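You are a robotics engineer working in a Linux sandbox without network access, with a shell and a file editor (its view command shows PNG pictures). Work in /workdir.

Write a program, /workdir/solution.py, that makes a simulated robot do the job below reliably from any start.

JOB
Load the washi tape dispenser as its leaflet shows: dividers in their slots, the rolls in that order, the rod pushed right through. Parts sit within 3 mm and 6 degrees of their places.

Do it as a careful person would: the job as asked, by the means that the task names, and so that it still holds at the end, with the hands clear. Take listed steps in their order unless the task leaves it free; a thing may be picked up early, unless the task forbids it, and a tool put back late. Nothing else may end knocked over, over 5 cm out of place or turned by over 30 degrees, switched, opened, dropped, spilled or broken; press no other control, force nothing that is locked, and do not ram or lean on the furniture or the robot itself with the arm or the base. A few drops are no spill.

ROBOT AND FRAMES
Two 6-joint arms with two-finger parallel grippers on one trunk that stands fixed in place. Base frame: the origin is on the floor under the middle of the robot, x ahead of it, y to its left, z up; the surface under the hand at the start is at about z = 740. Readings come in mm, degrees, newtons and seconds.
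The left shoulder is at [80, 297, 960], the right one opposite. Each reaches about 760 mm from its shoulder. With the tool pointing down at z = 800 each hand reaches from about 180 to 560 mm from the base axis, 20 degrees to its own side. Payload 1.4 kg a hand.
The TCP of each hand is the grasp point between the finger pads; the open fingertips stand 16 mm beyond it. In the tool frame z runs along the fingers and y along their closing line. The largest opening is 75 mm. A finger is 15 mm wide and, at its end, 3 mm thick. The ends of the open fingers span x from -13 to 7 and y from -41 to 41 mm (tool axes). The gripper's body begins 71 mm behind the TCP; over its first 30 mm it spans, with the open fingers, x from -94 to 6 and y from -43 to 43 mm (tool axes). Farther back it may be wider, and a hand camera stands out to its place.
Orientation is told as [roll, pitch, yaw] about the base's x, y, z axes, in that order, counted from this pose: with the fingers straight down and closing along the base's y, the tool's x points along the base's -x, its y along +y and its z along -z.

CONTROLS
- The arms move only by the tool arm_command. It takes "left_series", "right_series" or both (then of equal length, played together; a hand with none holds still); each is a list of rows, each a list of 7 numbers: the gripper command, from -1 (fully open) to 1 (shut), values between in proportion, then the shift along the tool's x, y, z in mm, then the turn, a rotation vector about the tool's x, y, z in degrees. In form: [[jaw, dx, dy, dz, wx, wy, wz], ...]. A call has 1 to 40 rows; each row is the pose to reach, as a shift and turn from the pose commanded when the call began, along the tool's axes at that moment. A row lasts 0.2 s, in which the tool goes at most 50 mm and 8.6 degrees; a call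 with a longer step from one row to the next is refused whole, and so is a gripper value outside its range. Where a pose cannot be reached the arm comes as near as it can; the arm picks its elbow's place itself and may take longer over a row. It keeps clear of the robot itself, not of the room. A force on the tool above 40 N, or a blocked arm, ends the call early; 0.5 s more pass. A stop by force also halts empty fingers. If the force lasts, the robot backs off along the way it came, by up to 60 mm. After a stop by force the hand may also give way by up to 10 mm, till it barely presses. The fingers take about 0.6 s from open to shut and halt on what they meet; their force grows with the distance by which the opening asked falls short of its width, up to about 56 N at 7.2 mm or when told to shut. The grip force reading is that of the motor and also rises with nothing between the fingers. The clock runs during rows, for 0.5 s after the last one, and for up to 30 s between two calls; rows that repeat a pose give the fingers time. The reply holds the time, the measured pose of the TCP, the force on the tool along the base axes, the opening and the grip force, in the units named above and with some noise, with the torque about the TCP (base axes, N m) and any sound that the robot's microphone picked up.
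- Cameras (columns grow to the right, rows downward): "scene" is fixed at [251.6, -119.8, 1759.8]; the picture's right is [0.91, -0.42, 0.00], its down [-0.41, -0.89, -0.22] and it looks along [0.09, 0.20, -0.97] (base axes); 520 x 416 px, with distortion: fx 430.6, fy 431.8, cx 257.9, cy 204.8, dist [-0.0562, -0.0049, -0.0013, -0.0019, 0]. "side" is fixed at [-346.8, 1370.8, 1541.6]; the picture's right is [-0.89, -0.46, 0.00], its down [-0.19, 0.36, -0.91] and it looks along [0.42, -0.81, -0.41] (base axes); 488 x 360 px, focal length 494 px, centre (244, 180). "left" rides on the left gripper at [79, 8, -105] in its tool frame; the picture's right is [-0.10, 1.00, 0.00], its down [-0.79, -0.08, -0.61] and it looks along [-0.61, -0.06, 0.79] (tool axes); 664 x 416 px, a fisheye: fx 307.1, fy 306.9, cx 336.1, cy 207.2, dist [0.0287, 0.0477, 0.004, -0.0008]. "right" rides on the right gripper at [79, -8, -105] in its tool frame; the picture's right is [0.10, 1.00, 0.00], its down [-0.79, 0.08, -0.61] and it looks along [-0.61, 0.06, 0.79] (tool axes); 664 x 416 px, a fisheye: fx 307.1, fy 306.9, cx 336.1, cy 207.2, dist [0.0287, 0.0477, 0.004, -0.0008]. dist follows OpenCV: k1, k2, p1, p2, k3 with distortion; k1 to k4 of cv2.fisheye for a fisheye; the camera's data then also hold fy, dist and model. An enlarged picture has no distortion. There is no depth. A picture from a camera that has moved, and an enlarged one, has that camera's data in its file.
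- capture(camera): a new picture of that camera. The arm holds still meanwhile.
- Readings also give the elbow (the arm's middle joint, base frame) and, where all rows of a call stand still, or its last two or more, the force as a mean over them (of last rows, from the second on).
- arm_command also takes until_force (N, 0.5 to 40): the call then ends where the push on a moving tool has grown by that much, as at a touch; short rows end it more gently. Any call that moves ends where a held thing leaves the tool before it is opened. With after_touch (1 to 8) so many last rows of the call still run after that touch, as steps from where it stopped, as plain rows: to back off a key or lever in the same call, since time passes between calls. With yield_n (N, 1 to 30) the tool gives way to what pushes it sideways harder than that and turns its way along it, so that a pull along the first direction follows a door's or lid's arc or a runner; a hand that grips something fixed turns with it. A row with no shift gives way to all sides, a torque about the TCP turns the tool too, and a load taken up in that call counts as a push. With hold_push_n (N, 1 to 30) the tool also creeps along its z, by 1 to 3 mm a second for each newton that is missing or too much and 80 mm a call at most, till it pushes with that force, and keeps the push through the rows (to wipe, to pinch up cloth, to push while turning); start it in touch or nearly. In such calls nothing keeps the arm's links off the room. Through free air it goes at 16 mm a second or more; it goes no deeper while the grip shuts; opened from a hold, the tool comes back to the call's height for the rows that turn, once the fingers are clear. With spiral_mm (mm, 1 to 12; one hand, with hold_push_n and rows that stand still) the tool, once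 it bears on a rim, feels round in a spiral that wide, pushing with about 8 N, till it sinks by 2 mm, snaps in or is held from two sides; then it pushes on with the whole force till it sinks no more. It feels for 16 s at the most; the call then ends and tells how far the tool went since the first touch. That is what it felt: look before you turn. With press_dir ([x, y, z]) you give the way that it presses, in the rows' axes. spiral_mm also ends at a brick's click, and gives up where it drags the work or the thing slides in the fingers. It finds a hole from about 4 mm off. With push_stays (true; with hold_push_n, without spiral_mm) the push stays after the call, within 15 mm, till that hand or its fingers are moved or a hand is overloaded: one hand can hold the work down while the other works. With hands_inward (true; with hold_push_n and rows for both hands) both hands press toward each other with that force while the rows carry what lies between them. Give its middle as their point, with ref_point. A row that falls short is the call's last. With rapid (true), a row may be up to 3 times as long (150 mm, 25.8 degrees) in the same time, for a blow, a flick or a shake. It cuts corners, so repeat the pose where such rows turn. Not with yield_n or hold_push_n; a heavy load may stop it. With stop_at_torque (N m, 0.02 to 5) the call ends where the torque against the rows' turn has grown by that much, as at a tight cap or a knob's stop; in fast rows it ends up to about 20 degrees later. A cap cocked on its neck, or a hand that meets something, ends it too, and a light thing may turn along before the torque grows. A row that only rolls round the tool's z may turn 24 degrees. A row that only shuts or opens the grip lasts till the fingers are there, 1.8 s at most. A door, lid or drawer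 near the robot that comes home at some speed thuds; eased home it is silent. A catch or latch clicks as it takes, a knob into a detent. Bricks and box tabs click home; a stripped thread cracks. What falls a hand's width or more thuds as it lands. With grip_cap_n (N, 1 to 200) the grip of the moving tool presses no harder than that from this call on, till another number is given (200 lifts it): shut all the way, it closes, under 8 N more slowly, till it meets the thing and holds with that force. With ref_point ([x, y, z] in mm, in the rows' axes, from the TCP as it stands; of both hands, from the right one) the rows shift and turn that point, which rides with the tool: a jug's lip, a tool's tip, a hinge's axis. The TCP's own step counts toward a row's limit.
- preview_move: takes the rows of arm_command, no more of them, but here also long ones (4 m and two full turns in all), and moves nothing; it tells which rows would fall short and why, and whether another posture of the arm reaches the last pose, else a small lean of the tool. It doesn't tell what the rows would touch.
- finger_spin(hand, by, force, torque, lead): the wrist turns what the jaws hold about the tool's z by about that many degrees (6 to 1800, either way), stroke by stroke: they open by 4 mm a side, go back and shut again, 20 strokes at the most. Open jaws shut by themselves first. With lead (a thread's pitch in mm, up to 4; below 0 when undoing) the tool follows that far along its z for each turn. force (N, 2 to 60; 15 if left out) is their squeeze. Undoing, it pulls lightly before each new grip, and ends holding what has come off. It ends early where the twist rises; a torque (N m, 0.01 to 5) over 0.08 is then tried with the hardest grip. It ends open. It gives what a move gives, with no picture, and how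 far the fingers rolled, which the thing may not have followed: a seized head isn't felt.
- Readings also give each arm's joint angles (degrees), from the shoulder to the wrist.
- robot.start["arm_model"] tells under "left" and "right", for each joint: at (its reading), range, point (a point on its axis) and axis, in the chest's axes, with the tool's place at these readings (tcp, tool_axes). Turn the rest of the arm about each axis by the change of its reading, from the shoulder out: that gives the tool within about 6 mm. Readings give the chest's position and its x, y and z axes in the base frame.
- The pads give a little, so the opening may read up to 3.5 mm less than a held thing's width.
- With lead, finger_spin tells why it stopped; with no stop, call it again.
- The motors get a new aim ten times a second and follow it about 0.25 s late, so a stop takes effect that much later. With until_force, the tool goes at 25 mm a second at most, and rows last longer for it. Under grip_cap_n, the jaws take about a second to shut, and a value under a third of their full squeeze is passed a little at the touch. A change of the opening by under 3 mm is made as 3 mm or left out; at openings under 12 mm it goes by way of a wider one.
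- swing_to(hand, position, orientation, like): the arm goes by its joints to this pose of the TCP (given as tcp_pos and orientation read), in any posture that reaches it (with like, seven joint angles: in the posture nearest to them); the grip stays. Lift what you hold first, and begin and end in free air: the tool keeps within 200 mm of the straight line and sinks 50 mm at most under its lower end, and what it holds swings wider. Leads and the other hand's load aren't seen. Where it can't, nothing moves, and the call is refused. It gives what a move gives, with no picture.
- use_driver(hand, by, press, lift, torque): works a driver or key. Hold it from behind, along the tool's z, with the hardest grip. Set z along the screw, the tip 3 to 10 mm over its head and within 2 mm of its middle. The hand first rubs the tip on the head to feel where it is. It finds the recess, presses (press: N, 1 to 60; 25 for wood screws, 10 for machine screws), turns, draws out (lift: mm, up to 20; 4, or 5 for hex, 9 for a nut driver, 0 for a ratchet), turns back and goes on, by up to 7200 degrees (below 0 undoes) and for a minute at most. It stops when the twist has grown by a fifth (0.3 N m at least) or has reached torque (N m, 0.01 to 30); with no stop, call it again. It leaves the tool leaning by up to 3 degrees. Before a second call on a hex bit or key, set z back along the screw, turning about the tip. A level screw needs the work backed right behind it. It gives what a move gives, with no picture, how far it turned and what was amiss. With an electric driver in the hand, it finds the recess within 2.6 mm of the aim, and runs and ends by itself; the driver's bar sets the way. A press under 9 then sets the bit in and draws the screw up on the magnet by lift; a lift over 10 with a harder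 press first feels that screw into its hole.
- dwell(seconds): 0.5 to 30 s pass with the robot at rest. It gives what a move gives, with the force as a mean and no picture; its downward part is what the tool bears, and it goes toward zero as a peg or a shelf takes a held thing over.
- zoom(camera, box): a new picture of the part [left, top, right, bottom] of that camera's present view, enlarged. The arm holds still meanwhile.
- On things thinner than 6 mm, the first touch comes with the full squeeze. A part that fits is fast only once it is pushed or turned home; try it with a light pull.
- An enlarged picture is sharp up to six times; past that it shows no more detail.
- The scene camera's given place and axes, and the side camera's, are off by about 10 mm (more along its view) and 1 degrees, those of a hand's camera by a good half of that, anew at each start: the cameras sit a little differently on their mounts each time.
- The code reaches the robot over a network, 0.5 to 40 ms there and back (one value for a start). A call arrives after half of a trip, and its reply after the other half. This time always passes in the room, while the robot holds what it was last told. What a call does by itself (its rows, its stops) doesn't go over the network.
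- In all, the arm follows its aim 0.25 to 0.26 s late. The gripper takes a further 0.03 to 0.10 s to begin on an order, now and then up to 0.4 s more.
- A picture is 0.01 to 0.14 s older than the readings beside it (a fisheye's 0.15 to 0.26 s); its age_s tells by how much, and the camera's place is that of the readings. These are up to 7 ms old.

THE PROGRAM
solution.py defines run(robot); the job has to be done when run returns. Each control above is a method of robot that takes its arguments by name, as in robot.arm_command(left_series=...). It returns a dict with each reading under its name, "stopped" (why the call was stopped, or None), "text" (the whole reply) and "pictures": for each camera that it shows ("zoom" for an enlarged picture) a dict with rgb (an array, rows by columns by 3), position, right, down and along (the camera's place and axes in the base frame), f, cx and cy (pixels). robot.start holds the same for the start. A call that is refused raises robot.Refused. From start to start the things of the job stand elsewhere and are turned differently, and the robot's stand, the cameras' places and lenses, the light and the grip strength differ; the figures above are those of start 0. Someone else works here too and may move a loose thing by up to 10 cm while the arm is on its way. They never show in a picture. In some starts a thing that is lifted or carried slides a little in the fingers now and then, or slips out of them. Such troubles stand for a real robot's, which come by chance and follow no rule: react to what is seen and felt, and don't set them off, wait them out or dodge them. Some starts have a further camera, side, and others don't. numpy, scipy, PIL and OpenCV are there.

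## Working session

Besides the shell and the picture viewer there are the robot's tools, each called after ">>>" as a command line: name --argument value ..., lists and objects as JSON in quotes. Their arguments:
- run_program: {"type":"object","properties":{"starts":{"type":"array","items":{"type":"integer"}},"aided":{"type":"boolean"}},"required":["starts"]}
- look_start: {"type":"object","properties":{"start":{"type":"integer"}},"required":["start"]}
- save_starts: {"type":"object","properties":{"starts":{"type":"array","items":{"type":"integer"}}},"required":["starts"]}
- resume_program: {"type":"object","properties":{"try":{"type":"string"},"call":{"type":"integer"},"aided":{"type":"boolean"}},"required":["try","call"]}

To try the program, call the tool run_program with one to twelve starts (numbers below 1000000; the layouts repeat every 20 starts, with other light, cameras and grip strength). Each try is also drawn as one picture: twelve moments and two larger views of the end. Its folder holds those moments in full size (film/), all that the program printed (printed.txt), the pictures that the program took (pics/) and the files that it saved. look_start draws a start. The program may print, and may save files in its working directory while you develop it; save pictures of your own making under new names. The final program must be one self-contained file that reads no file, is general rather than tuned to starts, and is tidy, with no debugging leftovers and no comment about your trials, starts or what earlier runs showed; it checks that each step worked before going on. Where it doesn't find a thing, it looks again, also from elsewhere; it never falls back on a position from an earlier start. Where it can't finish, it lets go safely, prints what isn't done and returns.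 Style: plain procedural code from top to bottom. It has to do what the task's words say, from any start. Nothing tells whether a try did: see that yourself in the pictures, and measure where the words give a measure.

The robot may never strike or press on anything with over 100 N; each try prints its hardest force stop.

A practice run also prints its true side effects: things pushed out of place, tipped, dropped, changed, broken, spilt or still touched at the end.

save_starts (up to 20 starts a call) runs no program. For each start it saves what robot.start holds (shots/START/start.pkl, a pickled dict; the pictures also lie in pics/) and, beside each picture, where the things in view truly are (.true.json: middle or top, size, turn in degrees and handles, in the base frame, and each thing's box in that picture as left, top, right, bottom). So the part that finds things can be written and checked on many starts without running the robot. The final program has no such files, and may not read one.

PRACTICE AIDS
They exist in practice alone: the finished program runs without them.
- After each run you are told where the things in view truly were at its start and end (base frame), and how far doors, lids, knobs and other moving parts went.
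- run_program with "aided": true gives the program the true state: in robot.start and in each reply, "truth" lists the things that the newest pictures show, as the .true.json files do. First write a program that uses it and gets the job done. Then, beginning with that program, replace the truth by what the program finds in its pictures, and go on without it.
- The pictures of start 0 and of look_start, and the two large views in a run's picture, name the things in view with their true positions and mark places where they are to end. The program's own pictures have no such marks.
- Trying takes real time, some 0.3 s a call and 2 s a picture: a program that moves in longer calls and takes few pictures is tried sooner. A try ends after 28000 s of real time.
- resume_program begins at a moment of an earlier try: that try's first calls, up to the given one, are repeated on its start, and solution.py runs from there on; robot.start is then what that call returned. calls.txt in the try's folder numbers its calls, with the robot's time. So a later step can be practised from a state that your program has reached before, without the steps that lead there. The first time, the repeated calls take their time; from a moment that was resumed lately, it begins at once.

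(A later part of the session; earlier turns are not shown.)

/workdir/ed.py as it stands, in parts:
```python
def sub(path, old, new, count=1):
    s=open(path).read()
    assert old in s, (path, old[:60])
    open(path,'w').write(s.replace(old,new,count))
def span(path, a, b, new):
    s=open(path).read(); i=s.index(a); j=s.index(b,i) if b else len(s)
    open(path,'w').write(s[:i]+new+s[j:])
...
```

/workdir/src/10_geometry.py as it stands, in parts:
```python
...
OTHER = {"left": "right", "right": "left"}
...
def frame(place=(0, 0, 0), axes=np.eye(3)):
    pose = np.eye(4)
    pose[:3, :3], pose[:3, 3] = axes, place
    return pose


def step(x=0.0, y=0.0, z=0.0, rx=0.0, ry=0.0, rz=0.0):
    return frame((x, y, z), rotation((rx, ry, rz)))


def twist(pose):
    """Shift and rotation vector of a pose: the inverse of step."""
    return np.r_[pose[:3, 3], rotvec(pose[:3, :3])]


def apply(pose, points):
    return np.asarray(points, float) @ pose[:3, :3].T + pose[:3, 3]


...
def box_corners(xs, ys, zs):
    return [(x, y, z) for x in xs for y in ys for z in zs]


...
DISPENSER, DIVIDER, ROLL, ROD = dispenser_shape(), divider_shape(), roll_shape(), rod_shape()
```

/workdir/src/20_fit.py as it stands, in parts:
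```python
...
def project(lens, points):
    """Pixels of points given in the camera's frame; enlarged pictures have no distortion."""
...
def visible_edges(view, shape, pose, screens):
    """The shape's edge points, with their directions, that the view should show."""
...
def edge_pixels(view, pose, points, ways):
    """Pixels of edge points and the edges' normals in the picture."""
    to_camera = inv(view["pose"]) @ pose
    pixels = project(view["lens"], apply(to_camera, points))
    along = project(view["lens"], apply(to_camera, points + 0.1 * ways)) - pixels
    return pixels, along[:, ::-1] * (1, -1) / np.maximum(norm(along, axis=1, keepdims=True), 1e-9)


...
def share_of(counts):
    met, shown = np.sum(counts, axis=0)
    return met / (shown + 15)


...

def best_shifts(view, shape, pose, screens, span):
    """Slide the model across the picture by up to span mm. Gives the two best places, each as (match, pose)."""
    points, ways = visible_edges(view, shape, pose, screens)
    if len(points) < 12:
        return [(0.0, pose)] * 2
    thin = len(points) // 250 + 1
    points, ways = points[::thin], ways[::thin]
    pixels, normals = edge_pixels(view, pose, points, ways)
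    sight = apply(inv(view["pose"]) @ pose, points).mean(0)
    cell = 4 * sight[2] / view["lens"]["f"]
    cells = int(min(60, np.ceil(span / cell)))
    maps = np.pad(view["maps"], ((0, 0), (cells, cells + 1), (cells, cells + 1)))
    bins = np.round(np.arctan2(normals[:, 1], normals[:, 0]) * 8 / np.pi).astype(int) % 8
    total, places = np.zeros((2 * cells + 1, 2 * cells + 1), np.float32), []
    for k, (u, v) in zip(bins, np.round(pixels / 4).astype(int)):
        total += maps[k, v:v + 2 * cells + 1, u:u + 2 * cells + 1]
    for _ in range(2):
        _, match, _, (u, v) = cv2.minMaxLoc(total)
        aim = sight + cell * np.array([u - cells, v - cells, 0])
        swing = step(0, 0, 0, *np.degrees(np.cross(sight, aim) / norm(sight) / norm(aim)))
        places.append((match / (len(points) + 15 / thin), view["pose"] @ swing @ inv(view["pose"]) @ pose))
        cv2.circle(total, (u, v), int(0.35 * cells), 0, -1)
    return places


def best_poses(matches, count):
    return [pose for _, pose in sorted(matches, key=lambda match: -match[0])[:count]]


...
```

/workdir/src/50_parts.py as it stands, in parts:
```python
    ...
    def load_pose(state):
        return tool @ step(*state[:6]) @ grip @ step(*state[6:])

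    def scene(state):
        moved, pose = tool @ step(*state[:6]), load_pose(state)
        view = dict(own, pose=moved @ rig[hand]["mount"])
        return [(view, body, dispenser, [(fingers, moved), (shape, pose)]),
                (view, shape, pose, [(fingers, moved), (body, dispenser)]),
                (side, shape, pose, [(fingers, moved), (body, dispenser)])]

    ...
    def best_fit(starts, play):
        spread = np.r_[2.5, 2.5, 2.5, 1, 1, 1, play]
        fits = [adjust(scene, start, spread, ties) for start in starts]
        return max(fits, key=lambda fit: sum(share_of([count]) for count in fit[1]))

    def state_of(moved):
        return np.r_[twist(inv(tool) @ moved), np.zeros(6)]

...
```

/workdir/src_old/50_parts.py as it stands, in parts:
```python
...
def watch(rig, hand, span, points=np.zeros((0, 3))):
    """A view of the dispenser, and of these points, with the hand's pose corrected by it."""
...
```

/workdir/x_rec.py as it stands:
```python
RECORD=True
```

```bash
cd /workdir && cat src/50_parts.py
```

```text
# ---------------------------------------------------------------- holding and steering a part

def new_divider(y):
    return {"name": "divider", "shape": DIVIDER, "hand": "right", "colour": "dark wood", "place": None,
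            "seat": step(0, y, SLOT_FLOOR), "tolerance": (2.5, 2.5, 2, 5, 5, 5),
            "middle": (0, 0, 24), "height": 24, "radius": 28, "turns": 180, "yaw step": 10,
            "thickness": 4, "opening": 22, "squeeze": 45, "aim": (2.5, 1.2, 2), "sway": (1.5, 1.5, 3),
            "play": (3, 0.7, 3, 1, 4, 1), "pivot": (0, 1, 0), "lead": (0, 0, 0)}


def new_roll(colour, y):
    return {"name": colour + " roll", "shape": ROLL, "hand": "left", "colour": colour, "place": None,
            "seat": step(0, y, 37), "tolerance": (3, 3.5, 3, 6, 90, 6),
            "middle": (0, 0, 0), "height": 23, "radius": 25, "turns": 180, "yaw step": 10,
            "thickness": 20, "opening": 38, "squeeze": 20, "aim": (2.5, 2, 1.3), "sway": (1.5, 0.01, 3),
            "play": (3, 1, 3, 1.5, 0.01, 1.5), "pivot": (0, 0, 0), "lead": (0, 0, 0)}


def new_rod():
    return {"name": "rod", "shape": ROD, "hand": "right", "colour": "wood", "place": None, "depth": None,
            "middle": (0, 52.5, 0), "height": 18, "radius": 72, "turns": 360, "yaw step": 4,
            "thickness": 24, "opening": 36, "squeeze": 45, "aim": (1.5, 2, 1.5), "sway": (1.5, 0.01, 3),
            "play": (1, 3, 3, 4, 0.01, 2), "pivot": (1, 0, 0), "lead": (0, ROD_LENGTH, 0)}


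def check_hold(rig, hand):
    part = rig[hand]["held"]
    if not 0.55 * part["thickness"] < reading(rig, hand, "width") < part["thickness"] + 5:
        raise Trouble("the " + part["name"] + " is not in the fingers")


def sight_held(rig, hand, holes=()):
    """Fit a hand and its load to both hands' pictures, the load's axis passing the holes at these y.

    Gives the load's twist in the dispenser's frame.
    """
    check_hold(rig, hand)
    part, tool, grip = rig[hand]["held"], tool_pose(rig, hand), rig[hand]["grip"]
    shape, dispenser, body = part["shape"], rig["dispenser"], loaded(rig)
    points = apply(tool @ grip, shape["corners"])
    side = watch(rig, OTHER[hand], 5, points)
    own = look(rig, hand, np.vstack([dispenser_points(dispenser), points]), 5)
    fingers = hand_shape(float(reading(rig, hand, "width")))

    def load_pose(state):
        return tool @ step(*state[:6]) @ grip @ step(*state[6:])

    def scene(state):
        moved, pose = tool @ step(*state[:6]), load_pose(state)
        view = dict(own, pose=moved @ rig[hand]["mount"])
        return [(view, body, dispenser, [(fingers, moved), (shape, pose)]),
                (view, shape, pose, [(fingers, moved), (body, dispenser)]),
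                (side, shape, pose, [(fingers, moved), (body, dispenser)])]

    def ties(state):
        middles = apply(inv(load_pose(state)) @ dispenser, np.reshape([(0, y, AXIS_Z) for y in holes], (-1, 3)))
        return middles[:, ::2].ravel() / 0.06

    def best_fit(starts, play):
        spread = np.r_[2.5, 2.5, 2.5, 1, 1, 1, play]
        fits = [adjust(scene, start, spread, ties) for start in starts]
        return max(fits, key=lambda fit: sum(share_of([count]) for count in fit[1]))

    def state_of(moved):
        return np.r_[twist(inv(tool) @ moved), np.zeros(6)]

    sightings = scene(np.zeros(12))
    by_own = dispenser @ inv(fit_dispenser(own, body, dispenser, sightings[0][3], 5)[0]) @ tool
    by_side = best_poses(best_shifts(*sightings[2], 5), 1)[0] @ inv(grip)
    state, counts = best_fit([state_of(start) for start in (tool, by_own, by_side)], part["play"])
    if any(share_of([count]) < 0.42 and count[1] > 40 for count in counts[1:]):
        starts, slid = [state], [4 * play if play >= 3 else play for play in part["play"]]
        for start in (tool, by_own):
            view, _, guess, screens = scene(state_of(start))[1]
            trials = [guess @ step(0, 0, 0, *np.multiply(part["pivot"], turn)) for turn in range(-24, 25, 6)]
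            pose, _ = locate([side, view], shape, guess, slid, screens, trials, 20, 3)
            starts.append(np.r_[twist(inv(tool) @ start), twist(inv(guess) @ pose)])
        state, counts = best_fit(starts, slid)
    found = load_pose(state)  #dev
    log("held", part["name"], side["share"], np.array([share_of([c]) for c in counts]), in_dispenser(rig, found @ frame(part["lead"])), "dT", state[:6].round(1), "dG", state[6:].round(1), "F", reading(rig, hand, "contact_force"), rig["readings"]["time_s"], _N[0] + 1)  #dev
    for k in (1, 2): draw(scene(state)[k][0], [(shape, found), (body, dispenser)], "held", scene(state)[k][3] + [(shape, found)])  #dev
    if share_of(counts[1:]) < 0.3:
        raise Trouble("the " + part["name"] + " is not to be seen in the fingers")
    correct(rig, hand, tool @ step(*state[:6]))
    rig[hand]["grip"] = grip @ step(*state[6:])
    return in_dispenser(rig, held_pose(rig, hand))


def carry(rig, hand, place, pace=20.0):
    """Bring the held part to a pose given in the dispenser's frame."""
    move(rig, hand, rig["dispenser"] @ place @ inv(rig[hand]["grip"]), pace)
    check_hold(rig, hand)


def bring(rig, hand, place):
    """Carry the held part to a pose above the dispenser, and take new bearings there."""
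    carry(rig, hand, place)
    watch(rig, hand, 30)
    sight_held(rig, hand)


def steer(rig, hand, place, tolerance, tries=5):
    """Carry and look until the held part's leading point is at its place within the tolerances."""
    lead = frame(rig[hand]["held"]["lead"])
    for _ in range(tries):
        carry(rig, hand, place, 8)
        found = sight_held(rig, hand)
        if (np.abs(twist(step(*found) @ lead) - twist(place @ lead)) < tolerance).all():
            break
    return found


def sight_loose(rig, hand, part, span):
    """Find a loose part near where it was last seen, in this hand's own reckoning. Gives its pose."""
    guess = rig["dispenser"] @ part["place"]
    view = look(rig, hand, apply(guess, part["shape"]["corners"]), 14 + 1.5 * span)
    screens = screens_for(rig, part)
    trials = swings(view, guess, (-4, 0, 4) if span > 6 else [0], 1 + np.linspace(-span, span, 7) / 140)
    sway = np.multiply(part["sway"], 2 if span > 6 else 1)
    pose, share = locate([view], part["shape"], guess, (span, span, span, *sway), screens, trials, span)
    log("loose", part["name"], share, twist(inv(guess) @ pose), _N[0] + 1)  #dev
    draw(view, [(part["shape"], pose)], "loose", screens)  #dev
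    if share < 0.5 or (part["shape"] is ROLL and roll_colour(rig, hand, view, pose) != part["colour"]):
        raise Trouble("the " + part["name"] + " is not where it was")
    part["place"] = inv(rig["dispenser"]) @ pose
    return pose


def close_in(rig, hand, part, grasp):
    """Bring the open fingers round a part that was just seen, and grip it."""
    for _ in range(5):
        move(rig, hand, rig["dispenser"] @ part["place"] @ grasp, 8)
        miss = np.abs(inv(sight_loose(rig, hand, part, 5)) @ tool_pose(rig, hand) - grasp)[:3, 3]
        if (miss < part["aim"]).all():
            break
    if miss.max() > 5:
        raise Trouble("the fingers do not get round the " + part["name"])
    grip = inv(tool_pose(rig, hand)) @ rig["dispenser"] @ part["place"]
    grip[1, 3] = inv(grasp)[1, 3]
    set_jaws(rig, hand, 0, grip_cap_n=part["squeeze"])
    log("closed", reading(rig, hand, "width"), reading(rig, hand, "grip_force"), rig["readings"]["time_s"])  #dev
    rig[hand].update(held=part, grip=grip, source=part["place"])
    check_hold(rig, hand)


def pick(rig, hand, part, grasp):
    """Come down on a part under the camera's eye, grip it and lift it clear."""
    rig[hand]["jaw"] = 1 - part["opening"] / 37.5
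    travel(rig, hand, rig["dispenser"] @ part["place"] @ grasp @ step(z=-65))
    move(rig, hand, sight_loose(rig, hand, part, 20) @ grasp @ step(z=-32), 12)
    sight_loose(rig, hand, part, 5)
    close_in(rig, hand, part, grasp)
    lift(rig, hand, 24, 8)
    check_hold(rig, hand)
    lift(rig, hand, 56)


def fetch(rig, part, grasps, places, enough):
    """Have a part in a hand, by the first grasp that leaves the joints enough room. Gives the hand."""
    for hand in HANDS:
        if rig[hand]["held"] is part:
            return hand
    if part["place"] is None:
        find_part(rig, part)
    hand = "left" if part["place"][1, 3] > 0 and part["shape"] is not ROD else "right"
    poses = [rig["dispenser"] @ place for place in [part["place"], shifted(part["place"], (0, 0, 70))] + places]
    rooms = [min(leeway(rig, hand, pose @ grasp) for pose in poses) for grasp in grasps]
    log("rooms", np.array(rooms).round())  #dev
    if max(rooms) < -3:
        raise Trouble("the " + part["name"] + " is out of reach")
    take_post(rig, OTHER[hand])
    pick(rig, hand, part, grasps[int(np.argmax(np.minimum(rooms, enough)))])
    return hand


def let_go(rig, hand, width):
    rig[hand]["held"]["place"] = inv(rig["dispenser"]) @ held_pose(rig, hand)
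    rig[hand]["held"] = None
    set_jaws(rig, hand, width)


def rests(rig, hand, views, part):
    """Whether a part rests at its seat, by one view from this hand above it and one from the side."""
    seat, screens = rig["dispenser"] @ part["seat"], screens_for(rig, part)
    fits = [refine(views, part["shape"], seat @ step(0, y, z), seat, (2, 2, 6, *part["sway"]), screens)
            for y in (0, -1.5, 1.5) for z in (0, 4, 9, 16)]
    pose, share = max(fits, key=lambda fit: fit[1])
    log("RESULT", part["name"], share, twist(inv(seat) @ pose), rig["readings"]["time_s"])  #dev
    for view in views: draw(view, [(part["shape"], pose)], "seated", screens)  #dev
    seen = share > 0.4 and (part["shape"] is not ROLL or roll_colour(rig, hand, views[0], pose) == part["colour"])
    part["place"] = inv(rig["dispenser"]) @ pose if seen else None
    return seen and (np.abs(twist(inv(seat) @ pose)) < part["tolerance"]).all()


def confirm_seat(rig, hand, part):
    """Lift the open hand off a part, and see that it has come to rest at its seat."""
    for rise in (45, 25):
        lift(rig, hand, rise, 10)
        points = apply(rig["dispenser"] @ part["seat"], part["shape"]["corners"])
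        if rests(rig, hand, [watch(rig, eye, 6, points) for eye in (hand, OTHER[hand])], part):
            return rig["seated"].append(part)
    raise Trouble("the " + part["name"] + " does not sit at its place")


def strays(rig, parts):
    """Look the dispenser over. Gives those of the parts that have left their seats."""
    take_post(rig, "right")
    rig["left"]["jaw"] = -1.0
    travel(rig, "left", rig["dispenser"] @ frame((-20, 20, 135), tool_axes(0, 15)))
    views, lost = [watch(rig, hand, 30) for hand in HANDS], []
    for part in parts:
        if not rests(rig, "left", views, part):
            rig["seated"] = [other for other in rig["seated"] if other is not part]
            lost.append(part)
    return lost


# ---------------------------------------------------------------- dividers and rolls

LEANS = (25, 30, 35, 40, 45, 15, 5)


def lower_corners(rig, hand):
    """The held divider's near and far lower corner in the dispenser's frame."""
    return apply(inv(rig["dispenser"]) @ held_pose(rig, hand), [(-28, 0, 0), (28, 0, 0)])


def feel_slot(rig, hand, corner, stride, reaches):
    """Bear lightly on a lower corner, and stride to and fro by these reaches in y until it sinks."""
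    start, axes = lower_corners(rig, hand), rig["dispenser"][:3, :3]
    for reach in (0, *reaches):
        for _ in range(9):
            moved, force = lower_corners(rig, hand) - start, reading(rig, hand, "contact_force")[2]
            log("  feel", corner, reach, start[corner] * (1, 0, 1) + moved[corner], reading(rig, hand, "contact_force"))  #dev
            if start[corner, 2] + moved[corner, 2] < SLOT_TOP - 2:
                return
            if moved[corner, 1] / reach > 1 if reach else force > 3:
                break
            keep = np.array([(-0.4 * moved[corner, 0], 0, np.clip(0.6 * (force - 4), -2, 2)), (0, 0.5 * (moved[1, 2] - moved[0, 2]), 0)])
            play(rig, hand, ramp((keep @ axes.T).ravel() + np.sign(reach) * stride, 3, 3))


def set_divider(rig, part):
    """Feel a pitched divider's far corner into the slot, then its near corner, and press it down upright."""
    y = part["seat"][1, 3]
    grasps = [frame((2, 0, 41), tool_axes(0, lean)) for lean in LEANS]
    hand = fetch(rig, part, grasps, [part["seat"], step(0, y, 76)], 18)
    bring(rig, hand, step(0, y, 76))
    steer(rig, hand, step(-3, y, 60, ry=5), (3, 2, 3, 1.5, 2, 1.5))
    forces = [3, 5, 8, 14, 22]
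    for attempt in range(14):
        near, far = lower_corners(rig, hand)
        reaches = np.array([3, -3, 5, -5]) * (-1) ** attempt
        if max(near[2], far[2]) < SLOT_FLOOR + 1.2 or not forces:
            break
        if far[2] > SLOT_TOP - 1.3:
            steer(rig, hand, step(-3, y, 30.5, ry=5), (1.6, 1.5, 1.8, 1, 1.5, 1))
            feel_slot(rig, hand, 1, np.r_[1.5 * rig["dispenser"][:3, 1], 0, 0, 0], reaches)
        elif near[2] > SLOT_TOP - 1.3:
            steer(rig, hand, step(1.2, (near[1] + far[1]) / 2, 24.7, ry=4.5), (1.5, 2, 1.3, 2, 1, 3), 3)
            feel_slot(rig, hand, 0, np.r_[0, 0, 0, 1.5 * tool_pose(rig, hand)[:3, 2]], reaches)
        else:
            upright = step(0, y, near[2]) @ inv(rig[hand]["grip"])
            change = gap(upright, inv(rig["dispenser"]) @ tool_pose(rig, hand)) * (1, 0.5, 0, 1, 1, 0.5)
            press(rig, hand, ramp(change, 16, 7) + zigzag((0, 2, 0, 0, 0, 0), 16), forces.pop(0))
        sight_held(rig, hand)
    if lower_corners(rig, hand)[:, 2].mean() > SLOT_FLOOR + 2:
        raise Trouble("the divider does not go down its slot")
    let_go(rig, hand, 15)
    confirm_seat(rig, hand, part)


def ease_down(rig, hand, y, height):
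    """Sink the held part in short steps, each only while it is in line. Gives whether it came down unhindered."""
    for _ in range(24):
        _, aside, above = in_dispenser(rig, held_pose(rig, hand))[:3] - (0, y, height)
        log("  ease", aside, above, reading(rig, hand, "contact_force"))  #dev
        if above < 1 or reading(rig, hand, "contact_force")[2] > 7.5:
            break
        carry(rig, hand, step(0, y, height + above - (2.5 if abs(aside) < 0.9 else 0)))
    return sight_held(rig, hand)[2] < height + 3


def set_roll(rig, part):
    """Hold a roll by its rim, lower it between the dividers, and let it settle."""
    y = part["seat"][1, 3]
    grasps = [frame((0, 0, 12), tool_axes(0, lean)) @ step(-3, 0, -16) for lean in LEANS]
    hand = fetch(rig, part, grasps, [step(0, y, 45), step(0, y, 99)], 18)
    bring(rig, hand, step(0, y, 99))
    for _ in range(4):
        steer(rig, hand, step(0, y, 85), (2, 1.2, 2.5, 1.2, 90, 1.2))
        if ease_down(rig, hand, y, 73):
            break
        log("TROUBLE roll blocked")  #dev
    else:
        raise Trouble("the " + part["name"] + " does not get between the dividers")
    tips = apply(inv(rig[hand]["grip"]), box_corners((-8.3, 6), (0,), (16,)))
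    low = max(AXIS_Z + 1, WALL_TOP + 2 - tips[:, 2].min())
    steer(rig, hand, step(0, y, low + 5), (2, 2, 2.5, 2, 90, 2), 3)
    found = steer(rig, hand, step(0, y, low), (2, 1.2, 1.5, 2, 90, 2), 3)
    if found[2] > low + 6 or abs(found[1] - y) > 4:
        raise Trouble("the " + part["name"] + " does not go down between the dividers")
    let_go(rig, hand, 26)
    confirm_seat(rig, hand, part)


# ---------------------------------------------------------------- the rod

def rod_at(depth, spin=0.0):
    """The rod's pose with its tip this far past the outside of the near wall."""
    return step(0, depth - WALL_Y - ROD_LENGTH, AXIS_Z, ry=spin)


def knob_grasp(lean, spin):
    return step(ry=spin) @ frame((0, -12, -5.5), tool_axes(90, 0, lean)) @ step(1, 0, -16)


def easiest_spin(rig, grasp, depths):
    """The turn about the rod's axis that leaves the joints most room at these depths."""
    upright = np.degrees(np.arctan2(grasp[0, 2], -grasp[2, 2]))
    return max((upright + turn for turn in (0, -12, 12, -24)), key=lambda spin: min(
        20, *(leeway(rig, "right", rig["dispenser"] @ rod_at(depth, spin) @ grasp) for depth in depths)))


def brace(rig):
    """Hook the left fingertips over the far wall, clear of the roll, and lean on it so that the dispenser stays put."""
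    tip = rig["dispenser"] @ frame((-19, WALL_Y - 0.4, WALL_TOP - 1), tool_axes(0, 24, -28)) @ step(-6, 0, -16)
    rig["left"]["jaw"] = 1 - 5 / 37.5
    travel(rig, "left", tip @ step(z=-45))
    watch(rig, "left", 30)
    for back in (18, 7, 7, 7, 7):
        move(rig, "left", tip @ step(z=-back), 10)
        watch(rig, "left", 5)
        if norm(twist(inv(tip) @ tool_pose(rig, "left"))[:3] + (0, 0, 7)) < 1.5:
            break
    rig["braced"] = True
    play(rig, "left", np.zeros((18, 6)), hold_push_n=22, push_stays=True)
    watch(rig, "left", 10)
    log("braced", twist(inv(tip) @ tool_pose(rig, "left")), reading(rig, "left", "contact_force"), reading(rig, "left", "width"))  #dev
    if reading(rig, "left", "contact_force")[2] < 10 or norm(gap(tip, tool_pose(rig, "left"))[:3]) > 9:
        raise Trouble("the left hand has no hold on the dispenser")


def unbrace(rig):
    """Take the left hand off the wall; the first bit may be cut short as the fingers come free."""
    if rig["braced"]:
        rig["braced"] = False
        clear = tool_pose(rig, "left") @ step(z=-50)
        play(rig, "left", ramp(0.5 * gap(clear, tool_pose(rig, "left")), 6, 5))
        move(rig, "left", clear, 10)


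def sight_tip(rig, part):
    """The depth of the rod that the right hand holds or pushes, and how far its tip lies off the holes' axis."""
    if rig["right"]["held"]:
        sight_held(rig, "right", [y for y in (-62, -PITCH) if y + 3 < (part["depth"] or 0) - WALL_Y])
    else:
        watch(rig, "right", 6)
    x, y, z = apply(inv(rig["dispenser"]) @ held_pose(rig, "right"), part["lead"])
    depth, aside = y + WALL_Y, np.array([x, z - AXIS_Z])
    if part["depth"] or (depth > 6 and norm(aside) < 2.5):
        part["depth"] = depth
    return depth, aside


def aim_rod(rig, part, spin, aside):
    """Bring the tip before the hole. Each try ends with a move along the rod, so the joints' friction acts as in the push."""
    goal, back = rig["dispenser"] @ shifted(rod_at(-1.5, spin), (aside[0], 0, aside[1])), np.r_[-9 * rig["dispenser"][:3, 1], 0, 0, 0]
    for _ in range(8):
        change = gap(goal @ inv(rig["right"]["grip"]), tool_pose(rig, "right"))
        play(rig, "right", np.vstack([ramp(change + back, 4, 3), change + back - ramp(back, 6, 5)]))
        depth, seen = sight_tip(rig, part)
        if norm(seen - aside) < 1 and abs(depth + 1.5) < 2.5:
            break


def push_rod(rig, part, spin, goal, extra, most):
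    """Push the rod to a depth and by some extra strokes, but with no more than most newtons at the mouth.

    The wrist bends under the load, so each stroke also sets the hand straight and gives way to side
    forces; where the tip is held up, the knob is wiggled. In the end the load is taken off the arm.
    """
    depth, gain, push = in_dispenser(rig, held_pose(rig, "right"))[1] + WALL_Y + ROD_LENGTH, 0.0, 0.0
    line, grip = rig["dispenser"] @ rod_at(0, spin), rig["right"]["grip"]
    axes, way, knob = (line @ inv(grip))[:3, :3], line[:3, 1], (0, -15, 0)
    wiggle = np.vstack([zigzag((0, 0, -4, 2.5, 0, 0), 12), zigzag((4, 0, 0, 0, 0, 2), 8), np.zeros(6)])
    start, sent = tool_pose(rig, "right"), np.zeros(6)
    try:
        for _ in range(50):
            straight = frame(apply(line, knob) - axes @ apply(rig["right"]["grip"], knob), axes)
            change, force = gap(straight, tool_pose(rig, "right")), reading(rig, "right", "contact_force")
            change -= np.clip(change, -0.3, 0.3)
            if part["depth"]:
                change[:3] += 0.6 * (force - np.clip(force, -4, 4))
            change[:3] += way * (np.clip(min(2 * gain, goal - depth), 7 if push < 26 else 4, 14) - way @ change[:3])
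            sent += change
            rows = ramp(change, 7, 6)
            if part["depth"] and gain < 2.5 and push > 14 and depth < goal:
                rows = np.vstack([rows, change + wiggle])
            if play(rig, "right", rows)["stopped"]:
                start = None
                raise Trouble("the push on the rod was stopped")
            reached, aside = sight_tip(rig, part)
            depth, gain, push = reached, reached - depth, -way @ reading(rig, "right", "contact_force")
            log("  push", depth, push, len(rows), "knob", in_dispenser(rig, held_pose(rig, "right") @ frame(knob) @ step(ry=-spin)), reading(rig, "right", "contact_force"), reading(rig, "left", "contact_force"))  #dev
            extra -= depth >= goal
            if extra < 0 or push > (34 if part["depth"] else most) or (not part["depth"] and norm(aside) > 3.2):
                break
    finally:
        if start is not None:
            play(rig, "right", ramp(gap(tool_pose(rig, "right"), start) - sent, 12, 11))


def measure_rod(rig, part):
    """Look down on the knob with the empty right hand, and see how deep the rod lies."""
    rig["right"]["jaw"], part["place"] = -1.0, rod_at(part["depth"])
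    travel(rig, "right", rig["dispenser"] @ frame((-20, part["place"][1, 3], 135), tool_axes(0, 16)))
    watch(rig, "right", 30)
    sight_loose(rig, "right", part, 14)
    part["depth"] = part["place"][1, 3] + WALL_Y + ROD_LENGTH
    log("RESULT rod", part["depth"], twist(part["place"]), rig["readings"]["time_s"])  #dev


def start_rod(rig, part):
    """Take the rod by its knob, leaning so that the camera sees its tip, and push it half way in."""
    grasps = [knob_grasp(lean, spin) for lean in (25, 20, 15, 10) for spin in (0, 12, -12, 24)]
    fetch(rig, part, grasps, [], 7)
    spin = easiest_spin(rig, inv(rig["right"]["grip"]), (-20, 90))
    bring(rig, "right", shifted(rod_at(-22, spin), (0, 0, 50)))
    steer(rig, "right", rod_at(-12, spin), (2, 3, 2, 1.5, 90, 1.5))
    brace(rig)
    for x, z, most in ((0, 0, 16), (0, 0, 22), (0, -2, 22), (0, 2, 22), (0, 0, 30), (1.5, 0, 30), (-1.5, 0, 30)):
        aim_rod(rig, part, spin, (x, z))
        push_rod(rig, part, spin, 70, 0, most)
        if part["depth"]:
            let_go(rig, "right", 42)
            return move(rig, "right", tool_pose(rig, "right") @ step(z=-40), 8)
        carry(rig, "right", rod_at(-8, spin), 4)
        sight_held(rig, "right")
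    raise Trouble("the rod does not find its hole")


def drive_rod(rig, part):
    """Push on the knob's end with the side of the shut fingertips until the knob meets the wall."""
    thumbs = [frame((0, -20, -2), tool_axes(0, lean, 13)) @ step(1, -2.8, -16) for lean in (20, 30, 10, 40)]
    thumb = max(thumbs, key=lambda thumb: min(15, *(leeway(rig, "right", rig["dispenser"] @ rod_at(depth) @ thumb)
                                                    for depth in (part["depth"], ROD_LENGTH + 40))))
    rig["right"].update(jaw=1.0, grip=inv(thumb))
    behind = rig["dispenser"] @ rod_at(part["depth"] - 9) @ thumb
    for height in (40, 0, 0):
        move(rig, "right", shifted(behind, (0, 0, height)), 10)
        watch(rig, "right", 10)
    push_rod(rig, part, 0, ROD_LENGTH - 1, 2, 34)
    move(rig, "right", shifted(tool_pose(rig, "right"), -12 * rig["dispenser"][:3, 1]), 6)
    lift(rig, "right", 50)


def set_rod(rig, part):
    """Start the rod and drive it home, while the left hand holds the dispenser."""
    if part["depth"] is None:
        start_rod(rig, part)
    measure_rod(rig, part)
    if part["depth"] < ROD_LENGTH - 1.5:
        if not rig["braced"] or reading(rig, "left", "contact_force")[2] < 10:
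            unbrace(rig)
            brace(rig)
        drive_rod(rig, part)
    unbrace(rig)
    measure_rod(rig, part)
    if part["depth"] < ROD_LENGTH - 1.5:
        raise Trouble("the rod is not right through")
```

```bash
cd /workdir && cat src/60_main.py && cat dbg.py replay.py t16.py
```

```text
# ---------------------------------------------------------------- the job

def back_off(rig):
    """Get both hands up and away after a step has failed. A part that is still held stays in its hand."""
    for hand in HANDS[::-1]:
        part, width = rig[hand]["held"], float(reading(rig, hand, "width"))
        if part and part.get("depth"):
            let_go(rig, hand, 44)
        elif part and not 0.55 * part["thickness"] < width < part["thickness"] + 5:
            rig[hand]["held"], part["place"] = None, None
            set_jaws(rig, hand, max(width + 8, part["opening"]))
        elif part and part["shape"] is ROD:
            play(rig, hand, ramp(np.r_[-15 * rig["dispenser"][:3, 1], 0, 0, 0], 6, 5))
        for _ in range(2):
            rise = max(5, BOARD_Z + 160 - tool_pose(rig, hand)[2, 3])
            if not play(rig, hand, ramp([0, 0, rise, 0, 0, 0], 14, 13))["stopped"]:
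                break
    rig["braced"] = False


def put_back(rig, hand):
    """Lower a held part to where it was taken from, till it touches, and let go of it there."""
    part, goal = rig[hand]["held"], rig["dispenser"] @ rig[hand]["source"] @ inv(rig[hand]["grip"])
    travel(rig, hand, shifted(goal, (0, 0, 60)))
    move(rig, hand, shifted(goal, (0, 0, 20)), 8)
    move(rig, hand, shifted(goal, (0, 0, -20)), 2, until_force=6)
    let_go(rig, hand, part["opening"])
    lift(rig, hand, 100, 10)
    part["place"] = None


def persist(rig, work, part):
    """Set a part; after a failure, get clear, look at the table anew and try again, now and then with a new grip."""
    for attempt in range(6):
        try:
            if attempt and not sight_dispenser(rig):
                find_dispenser(rig)
            for hand in HANDS:
                if rig[hand]["held"] and attempt % 2 == 0:
                    put_back(rig, hand)
            return work(rig, part)
        except Trouble as trouble:
            print(f"Setting the {part['name']} failed: {trouble}.")
            log("TROUBLE", trouble, rig["readings"]["time_s"], rig["robot"].n)  #dev
            if part["place"] is not None and norm(part["place"][:2, 3]) > 70:
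                part["place"] = None
            back_off(rig)
    raise Trouble("the " + part["name"] + " could not be set")


def run(robot):
    robot = Counted(robot)  #dev
    rig = new_rig(robot)
    undone = ["reading the leaflet", "the dividers", "the rolls", "the rod"]
    try:
        find_dispenser(rig)
        order = read_leaflet(rig)
        undone.pop(0)
        dividers = [new_divider(y) for y in (PITCH, 0, -PITCH)]
        for divider in dividers:
            persist(rig, set_divider, divider)
        undone.pop(0)
        checkpoint(rig, "div")  #dev
        rolls = [new_roll(colour, bay * PITCH) for colour, bay in zip(order, (1.5, 0.5, -0.5, -1.5))]
        for roll in rolls:
            persist(rig, set_roll, roll)
        for roll in strays(rig, rolls):
            log("TROUBLE stray", roll["name"])  #dev
            persist(rig, set_roll, roll)
        undone.pop(0)
        checkpoint(rig, "rolls")  #dev
        persist(rig, set_rod, new_rod())
        undone = ["the last look"]
        undone = ["the " + part["name"] for part in strays(rig, dividers + rolls)]
        if undone:
            raise Trouble("a part has left its seat")
        print("Done: the dispenser holds its dividers, the rolls", ", ".join(order), "and the rod.")
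    except Trouble as trouble:
        print(f"Stopped, as {trouble}. Not done: {', '.join(undone)}.")
    for hand in HANDS:
        try:
            if rig[hand]["held"]:
                put_back(rig, hand)
            rig[hand]["jaw"] = -1.0
            travel(rig, hand, rig[hand]["home"])
        except Trouble as trouble:
            print(f"The {hand} hand could not get clear: {trouble}.")
# ---- development only
import time as _time
_LOG=[]
def log(*a):
    s=' '.join(np.array2string(x,precision=2,suppress_small=True,max_line_width=200) if isinstance(x,np.ndarray) else (f'{x:.2f}' if isinstance(x,(float,np.floating)) else str(x)) for x in a)
    with open('log.txt','a') as f: f.write(s+'\n')
_N=[0]
def draw(view,items,name,screens=()):
    im=view['lens']['rgb'][:,:,::-1].copy()
    for (shape,pose),col in zip(items,[(0,0,255),(0,255,0),(255,0,255),(0,255,255)]*3):
        p,w=visible_edges(view,shape,pose,[s for s in screens if s[0] is not shape])
        if len(p):
            for u,v in edge_pixels(view,pose,p,w)[0]: cv2.circle(im,(int(u*16),int(v*16)),14,col,-1,shift=4)
    _N[0]+=1; cv2.imwrite(f'o{_N[0]:03d}_{name}.jpg',im,[1,88])
def truth(robot,name):
    t=robot.start['truth']
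    t=t['things'] if isinstance(t,dict) else t
    return [x for x in t if name in x['name']]
import pickle as _pickle
class Counted:
    def __init__(s,robot,n=0): s.r=robot; s.n=n; s.pics=[]; s.fake=0; s.start=robot.start; s.Refused=robot.Refused
    def __getattr__(s,name):
        f=getattr(s.r,name)
        def g(**k):
            s.n+=1
            r=f(**k)
            if name=='zoom': s.pics=s.pics[-3:]+[r['pictures']['zoom']]
            return r
        return g
def checkpoint(rig,name):
    d={k:v for k,v in rig.items() if k!='robot'}; d['n']=rig['robot'].n
    d['readings']={k:v for k,v in d['readings'].items() if k!='pictures'}
    _pickle.dump(d,open(f'cp_{name}.pkl','wb')); log('checkpoint',name,rig['robot'].n)
def restore(robot,path):
    d=_pickle.load(open('/workdir/runs/'+path,'rb')); d['robot']=Counted(robot,d['n']); return d
def save_map(flat,masks,picture):
    im=flat.copy()//3
    for k,c in (('on board',(40,40,40)),('board',(0,90,110)),('pale',(255,255,255)),('wood',(200,120,0)),('dark wood',(120,60,0)),('pink',(255,0,255)),('yellow',(255,255,0)),('green',(0,255,0)),('blue',(0,0,255))): im[masks[k]&(masks['on board']|(k in ROLL_COLOURS))]=c
    _N[0]+=1; cv2.imwrite(f'o{_N[0]:03d}_map.jpg',np.vstack([flat,im])[:,:,::-1],[1,88])
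RECORD=False
def _recorded(fn):
    def g(rig,*a,**k):
        if not RECORD or getattr(rig['robot'],'fake',0): return fn(rig,*a,**k)
        def snap(x):
            d={k:v for k,v in rig.items() if k!='robot'}; d['readings']={k:v for k,v in d['readings'].items() if k not in('pictures','text')}
            for h in HANDS: d[h]=dict(d[h],lens=dict(d[h]['lens'],rgb=np.zeros((*d[h]['lens']['rgb'].shape[:2],0),np.uint8)))
            return _pickle.dumps((d,x))
        before=snap((a,k)); rig['robot'].pics=[]; n=_N[0]+1
        try: return fn(rig,*a,**k)
        finally:
            pics=[dict(p,rgb=cv2.imencode('.jpg',p['rgb'],[1,97,cv2.IMWRITE_JPEG_SAMPLING_FACTOR,cv2.IMWRITE_JPEG_SAMPLING_FACTOR_444])[1]) for p in rig['robot'].pics]
            _pickle.dump((before,snap((a,k)),pics),open(f'r{n:03d}_{fn.__name__}.pkl','wb'))
    return g
sight_held=_recorded(sight_held); sight_loose=_recorded(sight_loose)
import pickle,glob,sys,time,re,os
import numpy as np, cv2
import solution as S
from solution import *
S.RECORD=False
LOG=[]
S.log=lambda *a: LOG.append(a)
S.draw=lambda *a,**k: None
class Fake:
    fake=1
    class Refused(Exception): pass
    def __init__(s,pics): s.pics=pics
    def zoom(s,camera,box): return {'pictures':{'zoom':s.pics[camera]}}
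SHAPES={'divider':'DIVIDER','roll':'ROLL','rod':'ROD'}
def fix(part):
    if part:
        k=part['name'].split()[-1]; new={'divider':lambda:new_divider(0),'roll':lambda:new_roll(part['colour'],0),'rod':new_rod}[k]()
        part.update({a:b for a,b in new.items() if a not in('place','seat','depth')})
def state(blob):
    rig,(a,k)=pickle.loads(blob)
    for p in rig['seated']+[rig[h]['held'] for h in HANDS]+[x for x in a if isinstance(x,dict)]: fix(p)
    return rig,a
def load(path):
    b,a,pics=pickle.load(open(path,'rb')); pics=[dict(p,rgb=cv2.imdecode(p['rgb'],1)) for p in pics]
    rig,args=state(b); hand=args[0]
    return b,a,({OTHER[hand]:pics[-2],hand:pics[-1]} if 'held' in path else {hand:pics[-1]})
from replay import *
from multiprocessing import Pool
SHIFT,TURN,STRIDE=float(sys.argv[1]),float(sys.argv[2]),int(sys.argv[3])
def one(path):
    cv2.setNumThreads(1)
    b,a,pics=load(path); rig,args=state(b); true,_=state(a); hand=args[0]; part=rig[hand]['held']
    rng=np.random.default_rng(int(re.findall(r'r(\d+)_s',path)[0]))
    want=inv(true['dispenser'])@held_pose(true,hand)
    if SHIFT:
        ang=rng.uniform(0,2*np.pi); k=0.4 if part['shape'] is ROD else 1
        if part.get('depth'): k=0.2
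        rig[hand]['grip']=step(k*SHIFT*np.cos(ang),0,k*SHIFT*np.sin(ang))@step(z=8)@step(ry=k*rng.uniform(-TURN,TURN)*(part['shape'] is not ROLL))@step(z=-8)@true[hand]['grip']
    rig['robot']=Fake(pics); LOG.clear(); t=time.time()
    try: S.sight_held(rig,*args); err=twist(inv(want)@inv(rig['dispenser'])@held_pose(rig,hand)); out='ok'
    except Trouble as e: err=np.zeros(6); out='refused'
    if part['shape'] is not DIVIDER: err[4]=0
    if norm(err[:3])>2.5 or norm(err[3:])>3: out='WRONG'
    sh=[l for l in LOG if l[0]=='held']
    return path[9:21],part['name'].split()[-1],round(want[2,3]),round(part.get('depth') or 0),out,sh[0][3].round(2) if sh else None,err.round(1),round(time.time()-t,1)
if __name__=='__main__':
    paths=sorted(glob.glob('runs/029*/r*held.pkl'))[::STRIDE]
    res=Pool(2).map(one,paths)
    import collections
    print(sorted(collections.Counter((r[1],r[4]) for r in res).items()), 'time',np.mean([r[-1] for r in res]))
    for r in [r for r in res if r[4]!='ok'][:int(sys.argv[4])]: print(*r)
    for name,test in (('div high',lambda r:r[1]=='divider' and r[2]>50),('div low',lambda r:r[1]=='divider' and r[2]<=50),('roll high',lambda r:r[1]=='roll' and r[2]>60),('roll low',lambda r:r[1]=='roll' and r[2]<=60),('rod out',lambda r:r[1]=='rod' and not r[3]),('rod in',lambda r:r[1]=='rod' and r[3])):
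        x=[r[5] for r in res if test(r) and r[4]=='ok']
        if x: print(name,len(x),np.min(x,0),np.median(x,0).round(2))
```

```bash
cd /workdir && cp -r src src_v6 && cat > e1.py <<'EOF'
from ed import *
sub(f,'''def best_shifts(view, shape, pose, screens, span):
    """Slide the model across the picture by up to span mm. Gives the two best places, each as (match, pose)."""
    points, ways = visible_edges(view, shape, pose, screens)
    if len(points) < 12:
        return [(0.0, pose)] * 2
    thin = len(points) // 250 + 1
    points, ways = points[::thin], ways[::thin]
    pixels, normals = edge_pixels(view, pose, points, ways)
    sight = apply(inv(view["pose"]) @ pose, points).mean(0)
    cell = 4 * sight[2] / view["lens"]["f"]
    cells = int(min(60, np.ceil(span / cell)))
    maps = np.pad(view["maps"], ((0, 0), (cells, cells + 1), (cells, cells + 1)))
    bins = np.round(np.arctan2(normals[:, 1], normals[:, 0]) * 8 / np.pi).astype(int) % 8
    total, places = np.zeros((2 * cells + 1, 2 * cells + 1), np.float32), []
    for k, (u, v) in zip(bins, np.round(pixels / 4).astype(int)):
        total += maps[k, v:v + 2 * cells + 1, u:u + 2 * cells + 1]
''','''def edge_samples(view, shape, pose, screens):
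    """Some of the visible edge points in the camera's frame, the edge map that each looks to, and what each weighs."""
    points, ways = visible_edges(view, shape, pose, screens)
    thin = len(points) // 250 + 1
    points, ways = points[::thin], ways[::thin]
    normals = edge_pixels(view, pose, points, ways)[1]
    bins = np.round(np.arctan2(normals[:, 1], normals[:, 0]) * 8 / np.pi).astype(int) % 8
    return apply(inv(view["pose"]) @ pose, points), bins, 1 / (len(points) + 15 / thin)


def best_shifts(view, shape, pose, screens, span):
    """Slide the model across the picture by up to span mm. Gives the two best places, each as (match, pose)."""
    points, bins, weight = edge_samples(view, shape, pose, screens)
    if len(points) < 12:
        return [(0.0, pose)] * 2
    sight = points.mean(0)
    cell = 4 * sight[2] / view["lens"]["f"]
    cells = int(min(60, np.ceil(span / cell)))
    maps = np.pad(view["maps"], ((0, 0), (cells, cells + 1), (cells, cells + 1)))
    total, places = np.zeros((2 * cells + 1, 2 * cells + 1), np.float32), []
    for k, (u, v) in zip(bins, np.round(project(view["lens"], points) / 4).astype(int)):
        total += maps[k, v:v + 2 * cells + 1, u:u + 2 * cells + 1]
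''')
sub(f,'places.append((match / (len(points) + 15 / thin), ','places.append((match * weight, ')
sub(f,'''def best_poses(matches, count):''','''def best_slides(sightings, tool, turn):
    """Turn a load between the jaws, and slide it there under all views. Gives the two best changes, as (match, change)."""
    reach = np.arange(-20, 21)
    slides = np.dstack(np.meshgrid(reach, [0], reach)).reshape(3, -1).T if 0 else np.array(box_corners(reach, [0], reach))
    turning, total, changes = step(z=8) @ step(ry=turn) @ step(z=-8), np.zeros(len(slides)), []
    for view, shape, pose, screens in sightings:
        points, bins, weight = edge_samples(view, shape, tool @ turning @ inv(tool) @ pose, screens)
        pixels = project(view["lens"], points + (slides @ tool[:3, :3].T @ view["pose"][:3, :3])[:, None])
        u, v = np.clip(np.round(pixels / 4).astype(int), 0, np.array(view["maps"].shape[:0:-1]) - 1).T
        total += weight * view["maps"][bins[:, None], v, u].sum(0)
    for _ in range(2):
        best = slides[total.argmax()]
        changes.append((total.max(), frame(best) @ turning))
        total[norm(slides - best, axis=1) < 4] = 0
    return changes


def best_poses(matches, count):''')
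sub(f,"np.dstack(np.meshgrid(reach, [0], reach)).reshape(3, -1).T if 0 else ","")
span(p,'    if any(share_of([count]) < 0.42 and count[1] > 40','    found = load_pose(state)  #dev','''    if not holes and min(share_of([count]) for count in counts if count[1] > 40) < 0.55:
        starts = [state]
        for start in (tool, by_own):
            turns = range(-24, 25, 4) if shape is not ROLL else [0]
            slides = [slide for turn in turns for slide in best_slides(scene(state_of(start))[1:], start, turn)]
            starts += [np.r_[twist(inv(tool) @ start), twist(inv(grip) @ change @ grip)] for change in best_poses(slides, 3)]
        state, counts = best_fit(starts, [4 * play if play >= 3 else play for play in part["play"]])
''')
sub(p,'''    side = watch(rig, OTHER[hand], 5, points)
''','''    side = watch(rig, OTHER[hand], 5, points)
''')
EOF
cat ed.py; python3 e1.py && sed -n 50,75p src/50_parts.py && ./mk.sh x_rec.py && export OMP_NUM_THREADS=1 && time python3 t16.py 15 10 3 30
```

```text
def sub(path, old, new, count=1):
    s=open(path).read()
    assert old in s, (path, old[:60])
    open(path,'w').write(s.replace(old,new,count))
def span(path, a, b, new):
    s=open(path).read(); i=s.index(a); j=s.index(b,i) if b else len(s)
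    open(path,'w').write(s[:i]+new+s[j:])
g='src/10_geometry.py'; f='src/20_fit.py'; a='src/30_arm.py'; s='src/40_survey.py'; p='src/50_parts.py'; m='src/60_main.py'
        view = dict(own, pose=moved @ rig[hand]["mount"])
        return [(view, body, dispenser, [(fingers, moved), (shape, pose)]),
                (view, shape, pose, [(fingers, moved), (body, dispenser)]),
                (side, shape, pose, [(fingers, moved), (body, dispenser)])]

    def ties(state):
        middles = apply(inv(load_pose(state)) @ dispenser, np.reshape([(0, y, AXIS_Z) for y in holes], (-1, 3)))
        return middles[:, ::2].ravel() / 0.06

    def best_fit(starts, play):
        spread = np.r_[2.5, 2.5, 2.5, 1, 1, 1, play]
        fits = [adjust(scene, start, spread, ties) for start in starts]
        return max(fits, key=lambda fit: sum(share_of([count]) for count in fit[1]))

    def state_of(moved):
        return np.r_[twist(inv(tool) @ moved), np.zeros(6)]

    sightings = scene(np.zeros(12))
    by_own = dispenser @ inv(fit_dispenser(own, body, dispenser, sightings[0][3], 5)[0]) @ tool
    by_side = best_poses(best_shifts(*sightings[2], 5), 1)[0] @ inv(grip)
    state, counts = best_fit([state_of(start) for start in (tool, by_own, by_side)], part["play"])
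    if not holes and min(share_of([count]) for count in counts if count[1] > 40) < 0.55:
        starts = [state]
        for start in (tool, by_own):
            turns = range(-24, 25, 4) if shape is not ROLL else [0]
            slides = [slide for turn in turns for slide in best_slides(scene(state_of(start))[1:], start, turn)]
[(('divider', 'WRONG'), 2), (('divider', 'ok'), 32), (('rod', 'WRONG'), 2), (('rod', 'ok'), 20), (('roll', 'WRONG'), 1), (('roll', 'ok'), 31)] time 1.4386363636363635
start54/r184 rod 38 0 WRONG [0.6  0.65 0.81] [ 1.3 -3.6 -1.   0.9  0.   1.1] 0.7
start54/r208 rod 37 69 WRONG [0.48 0.41 0.12] [-0.  -2.8  0.  -0.   0.  -0. ] 0.6
start64/r079 divider 8 0 WRONG [0.65 0.42 0.62] [ -0.   -0.4 -14.1   0.    0.3  -0.8] 1.8
start65/r011 divider 71 0 WRONG [0.75 0.73 0.68] [ 0.1  0.1 -5.4 -0.2 -0.2  0.5] 2.0
start65/r096 roll 46 0 WRONG [0.69 0.57 0.31] [-17.    0.1  19.4  -0.1   0.    0.1] 0.9
div high 8 [0.62 0.65 0.59] [0.7  0.76 0.63]
div low 24 [0.6  0.48 0.48] [0.69 0.7  0.59]
roll high 19 [0.59 0.58 0.71] [0.65 0.71 0.78]
roll low 12 [0.62 0.64 0.55] [0.66 0.71 0.65]
rod out 10 [0.33 0.88 0.67] [0.52 0.89 0.74]
rod in 10 [0.31 0.5  0.12] [0.48 0.8  0.72]
real	1m4.284s
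user	2m1.097s
sys	0m3.522s
```

```bash
cd /workdir && export OMP_NUM_THREADS=1 && time python3 t16.py 0 0 1 40
```

```text
[(('divider', 'WRONG'), 1), (('divider', 'ok'), 97), (('rod', 'WRONG'), 1), (('rod', 'ok'), 67), (('roll', 'ok'), 97)] time 0.7456273764258556
start65/r011 divider 71 0 WRONG [0.74 0.73 0.68] [ 0.1  0.1 -5.4 -0.2 -0.2  0.6] 1.9
start65/r170 rod 84 0 WRONG [0.65 0.69 0.73] [-2.  -5.2  3.4 -0.2  0.  -0.5] 2.0
div high 25 [0.6  0.65 0.55] [0.7  0.75 0.63]
div low 72 [0.6  0.5  0.52] [0.68 0.69 0.58]
roll high 61 [0.59 0.5  0.66] [0.66 0.72 0.78]
roll low 36 [0.62 0.51 0.55] [0.66 0.69 0.62]
rod out 32 [0.24 0.69 0.65] [0.55 0.9  0.74]
rod in 35 [0.34 0.62 0.07] [0.48 0.84 0.71]
real	1m54.057s
user	3m16.064s
sys	0m2.995s
```

```bash
cd /workdir && d=$(ls -d runs/029*start65*); grep -nE " (11|13|15|17|170|172|174)$" $d/log.txt | grep held | cut -c1-220; sed -n 1,12p t17.py
```

```text
25:held divider 0.68 [0.74 0.59 0.51] [-0.25 23.72 71.19 -0.71 -3.99 -0.09] dT [ 0.2 -0.1  0.3 -0.   0.   0. ] dG [ 1.1 -0.2  1.2 -0.1 -4.6 -0.2] F [0.8 0.2 0.2] 44.10 11
26:held divider 0.64 [0.57 0.63 0.56] [-3.32 29.58 56.26 -0.65  4.98  0.49] dT [ 1.   1.  -1.2 -0.  -0.6 -0.3] dG [ 0.2  0.1 -4.5 -0.3  0.8  0.3] F [-4.2 -5.7  0.4] 47.20 13
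27:held divider 0.66 [0.74 0.74 0.58] [-3.28 28.91 56.84 -0.15  4.73  0.33] dT [-0.3 -0.1  0.5  0.   0.5  0.3] dG [ 0.   0.  -0.9 -0.1 -1.   0.2] F [2.4 3.3 0. ] 48.90 15
28:held divider 0.67 [0.74 0.74 0.59] [-2.16 28.84 59.91  0.31  4.93 -0.05] dT [-0.1  0.  -0.1  0.   0.  -0.1] dG [ 0. -0.  0. -0. -0.  0.] F [ 0.3  1.3 -1.5] 50.50 17
219:held rod 0.70 [0.62 0.75 0.53] [  2.19 -81.16  86.57   1.26   0.91  -0.12] dT [-0.3 -1.5  0.9 -0.4 -0.1 -0. ] dG [ 0.1 -0.7  1.3  0.3 -0.  -0.4] F [-1.5 -0.9  0.6] 383.20 170
220:held rod 0.69 [0.56 0.9  0.69] [ -0.77 -82.1   41.32   0.07  -0.45  -0.33] dT [ 3.6  1.9 -5.7  0.5  0.3  0.3] dG [ 0.  -0.1  0.1 -0.  -0.  -0. ] F [-0.1  0.7  0.7] 387.00 172
221:held rod 0.68 [0.45 0.9  0.68] [ -0.28 -78.78  35.36  -0.45   0.02  -0.28] dT [ 0.5  0.2 -1.1  0.3  0.2 -0. ] dG [-0.   0.1 -0.1  0.   0.   0. ] F [-3.2 -0.8  1.6] 388.60 174
from replay import *
import solution as S
low=[]
for d in sorted(glob.glob('runs/029*')):
    for line in open(d+'/log.txt'):
        m=re.match(r'held (?:\w+ roll|\w+) \S+ \[(.*?)\].* (\d+)$',line.strip())
        if m and float(m[1].split()[0])<.45: low.append((d,int(m[2]),line[:22]))
print(len(low))
orig=S.adjust
def spy(scene,state,spread,*a):
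    r=orig(scene,state,spread,*a)
    if len(state)==12: print('    ',state[:6].round(1),'->',r[0].round(1),np.array([share_of([c]) for c in r[1]]).round(2),r[1][:,1])
```

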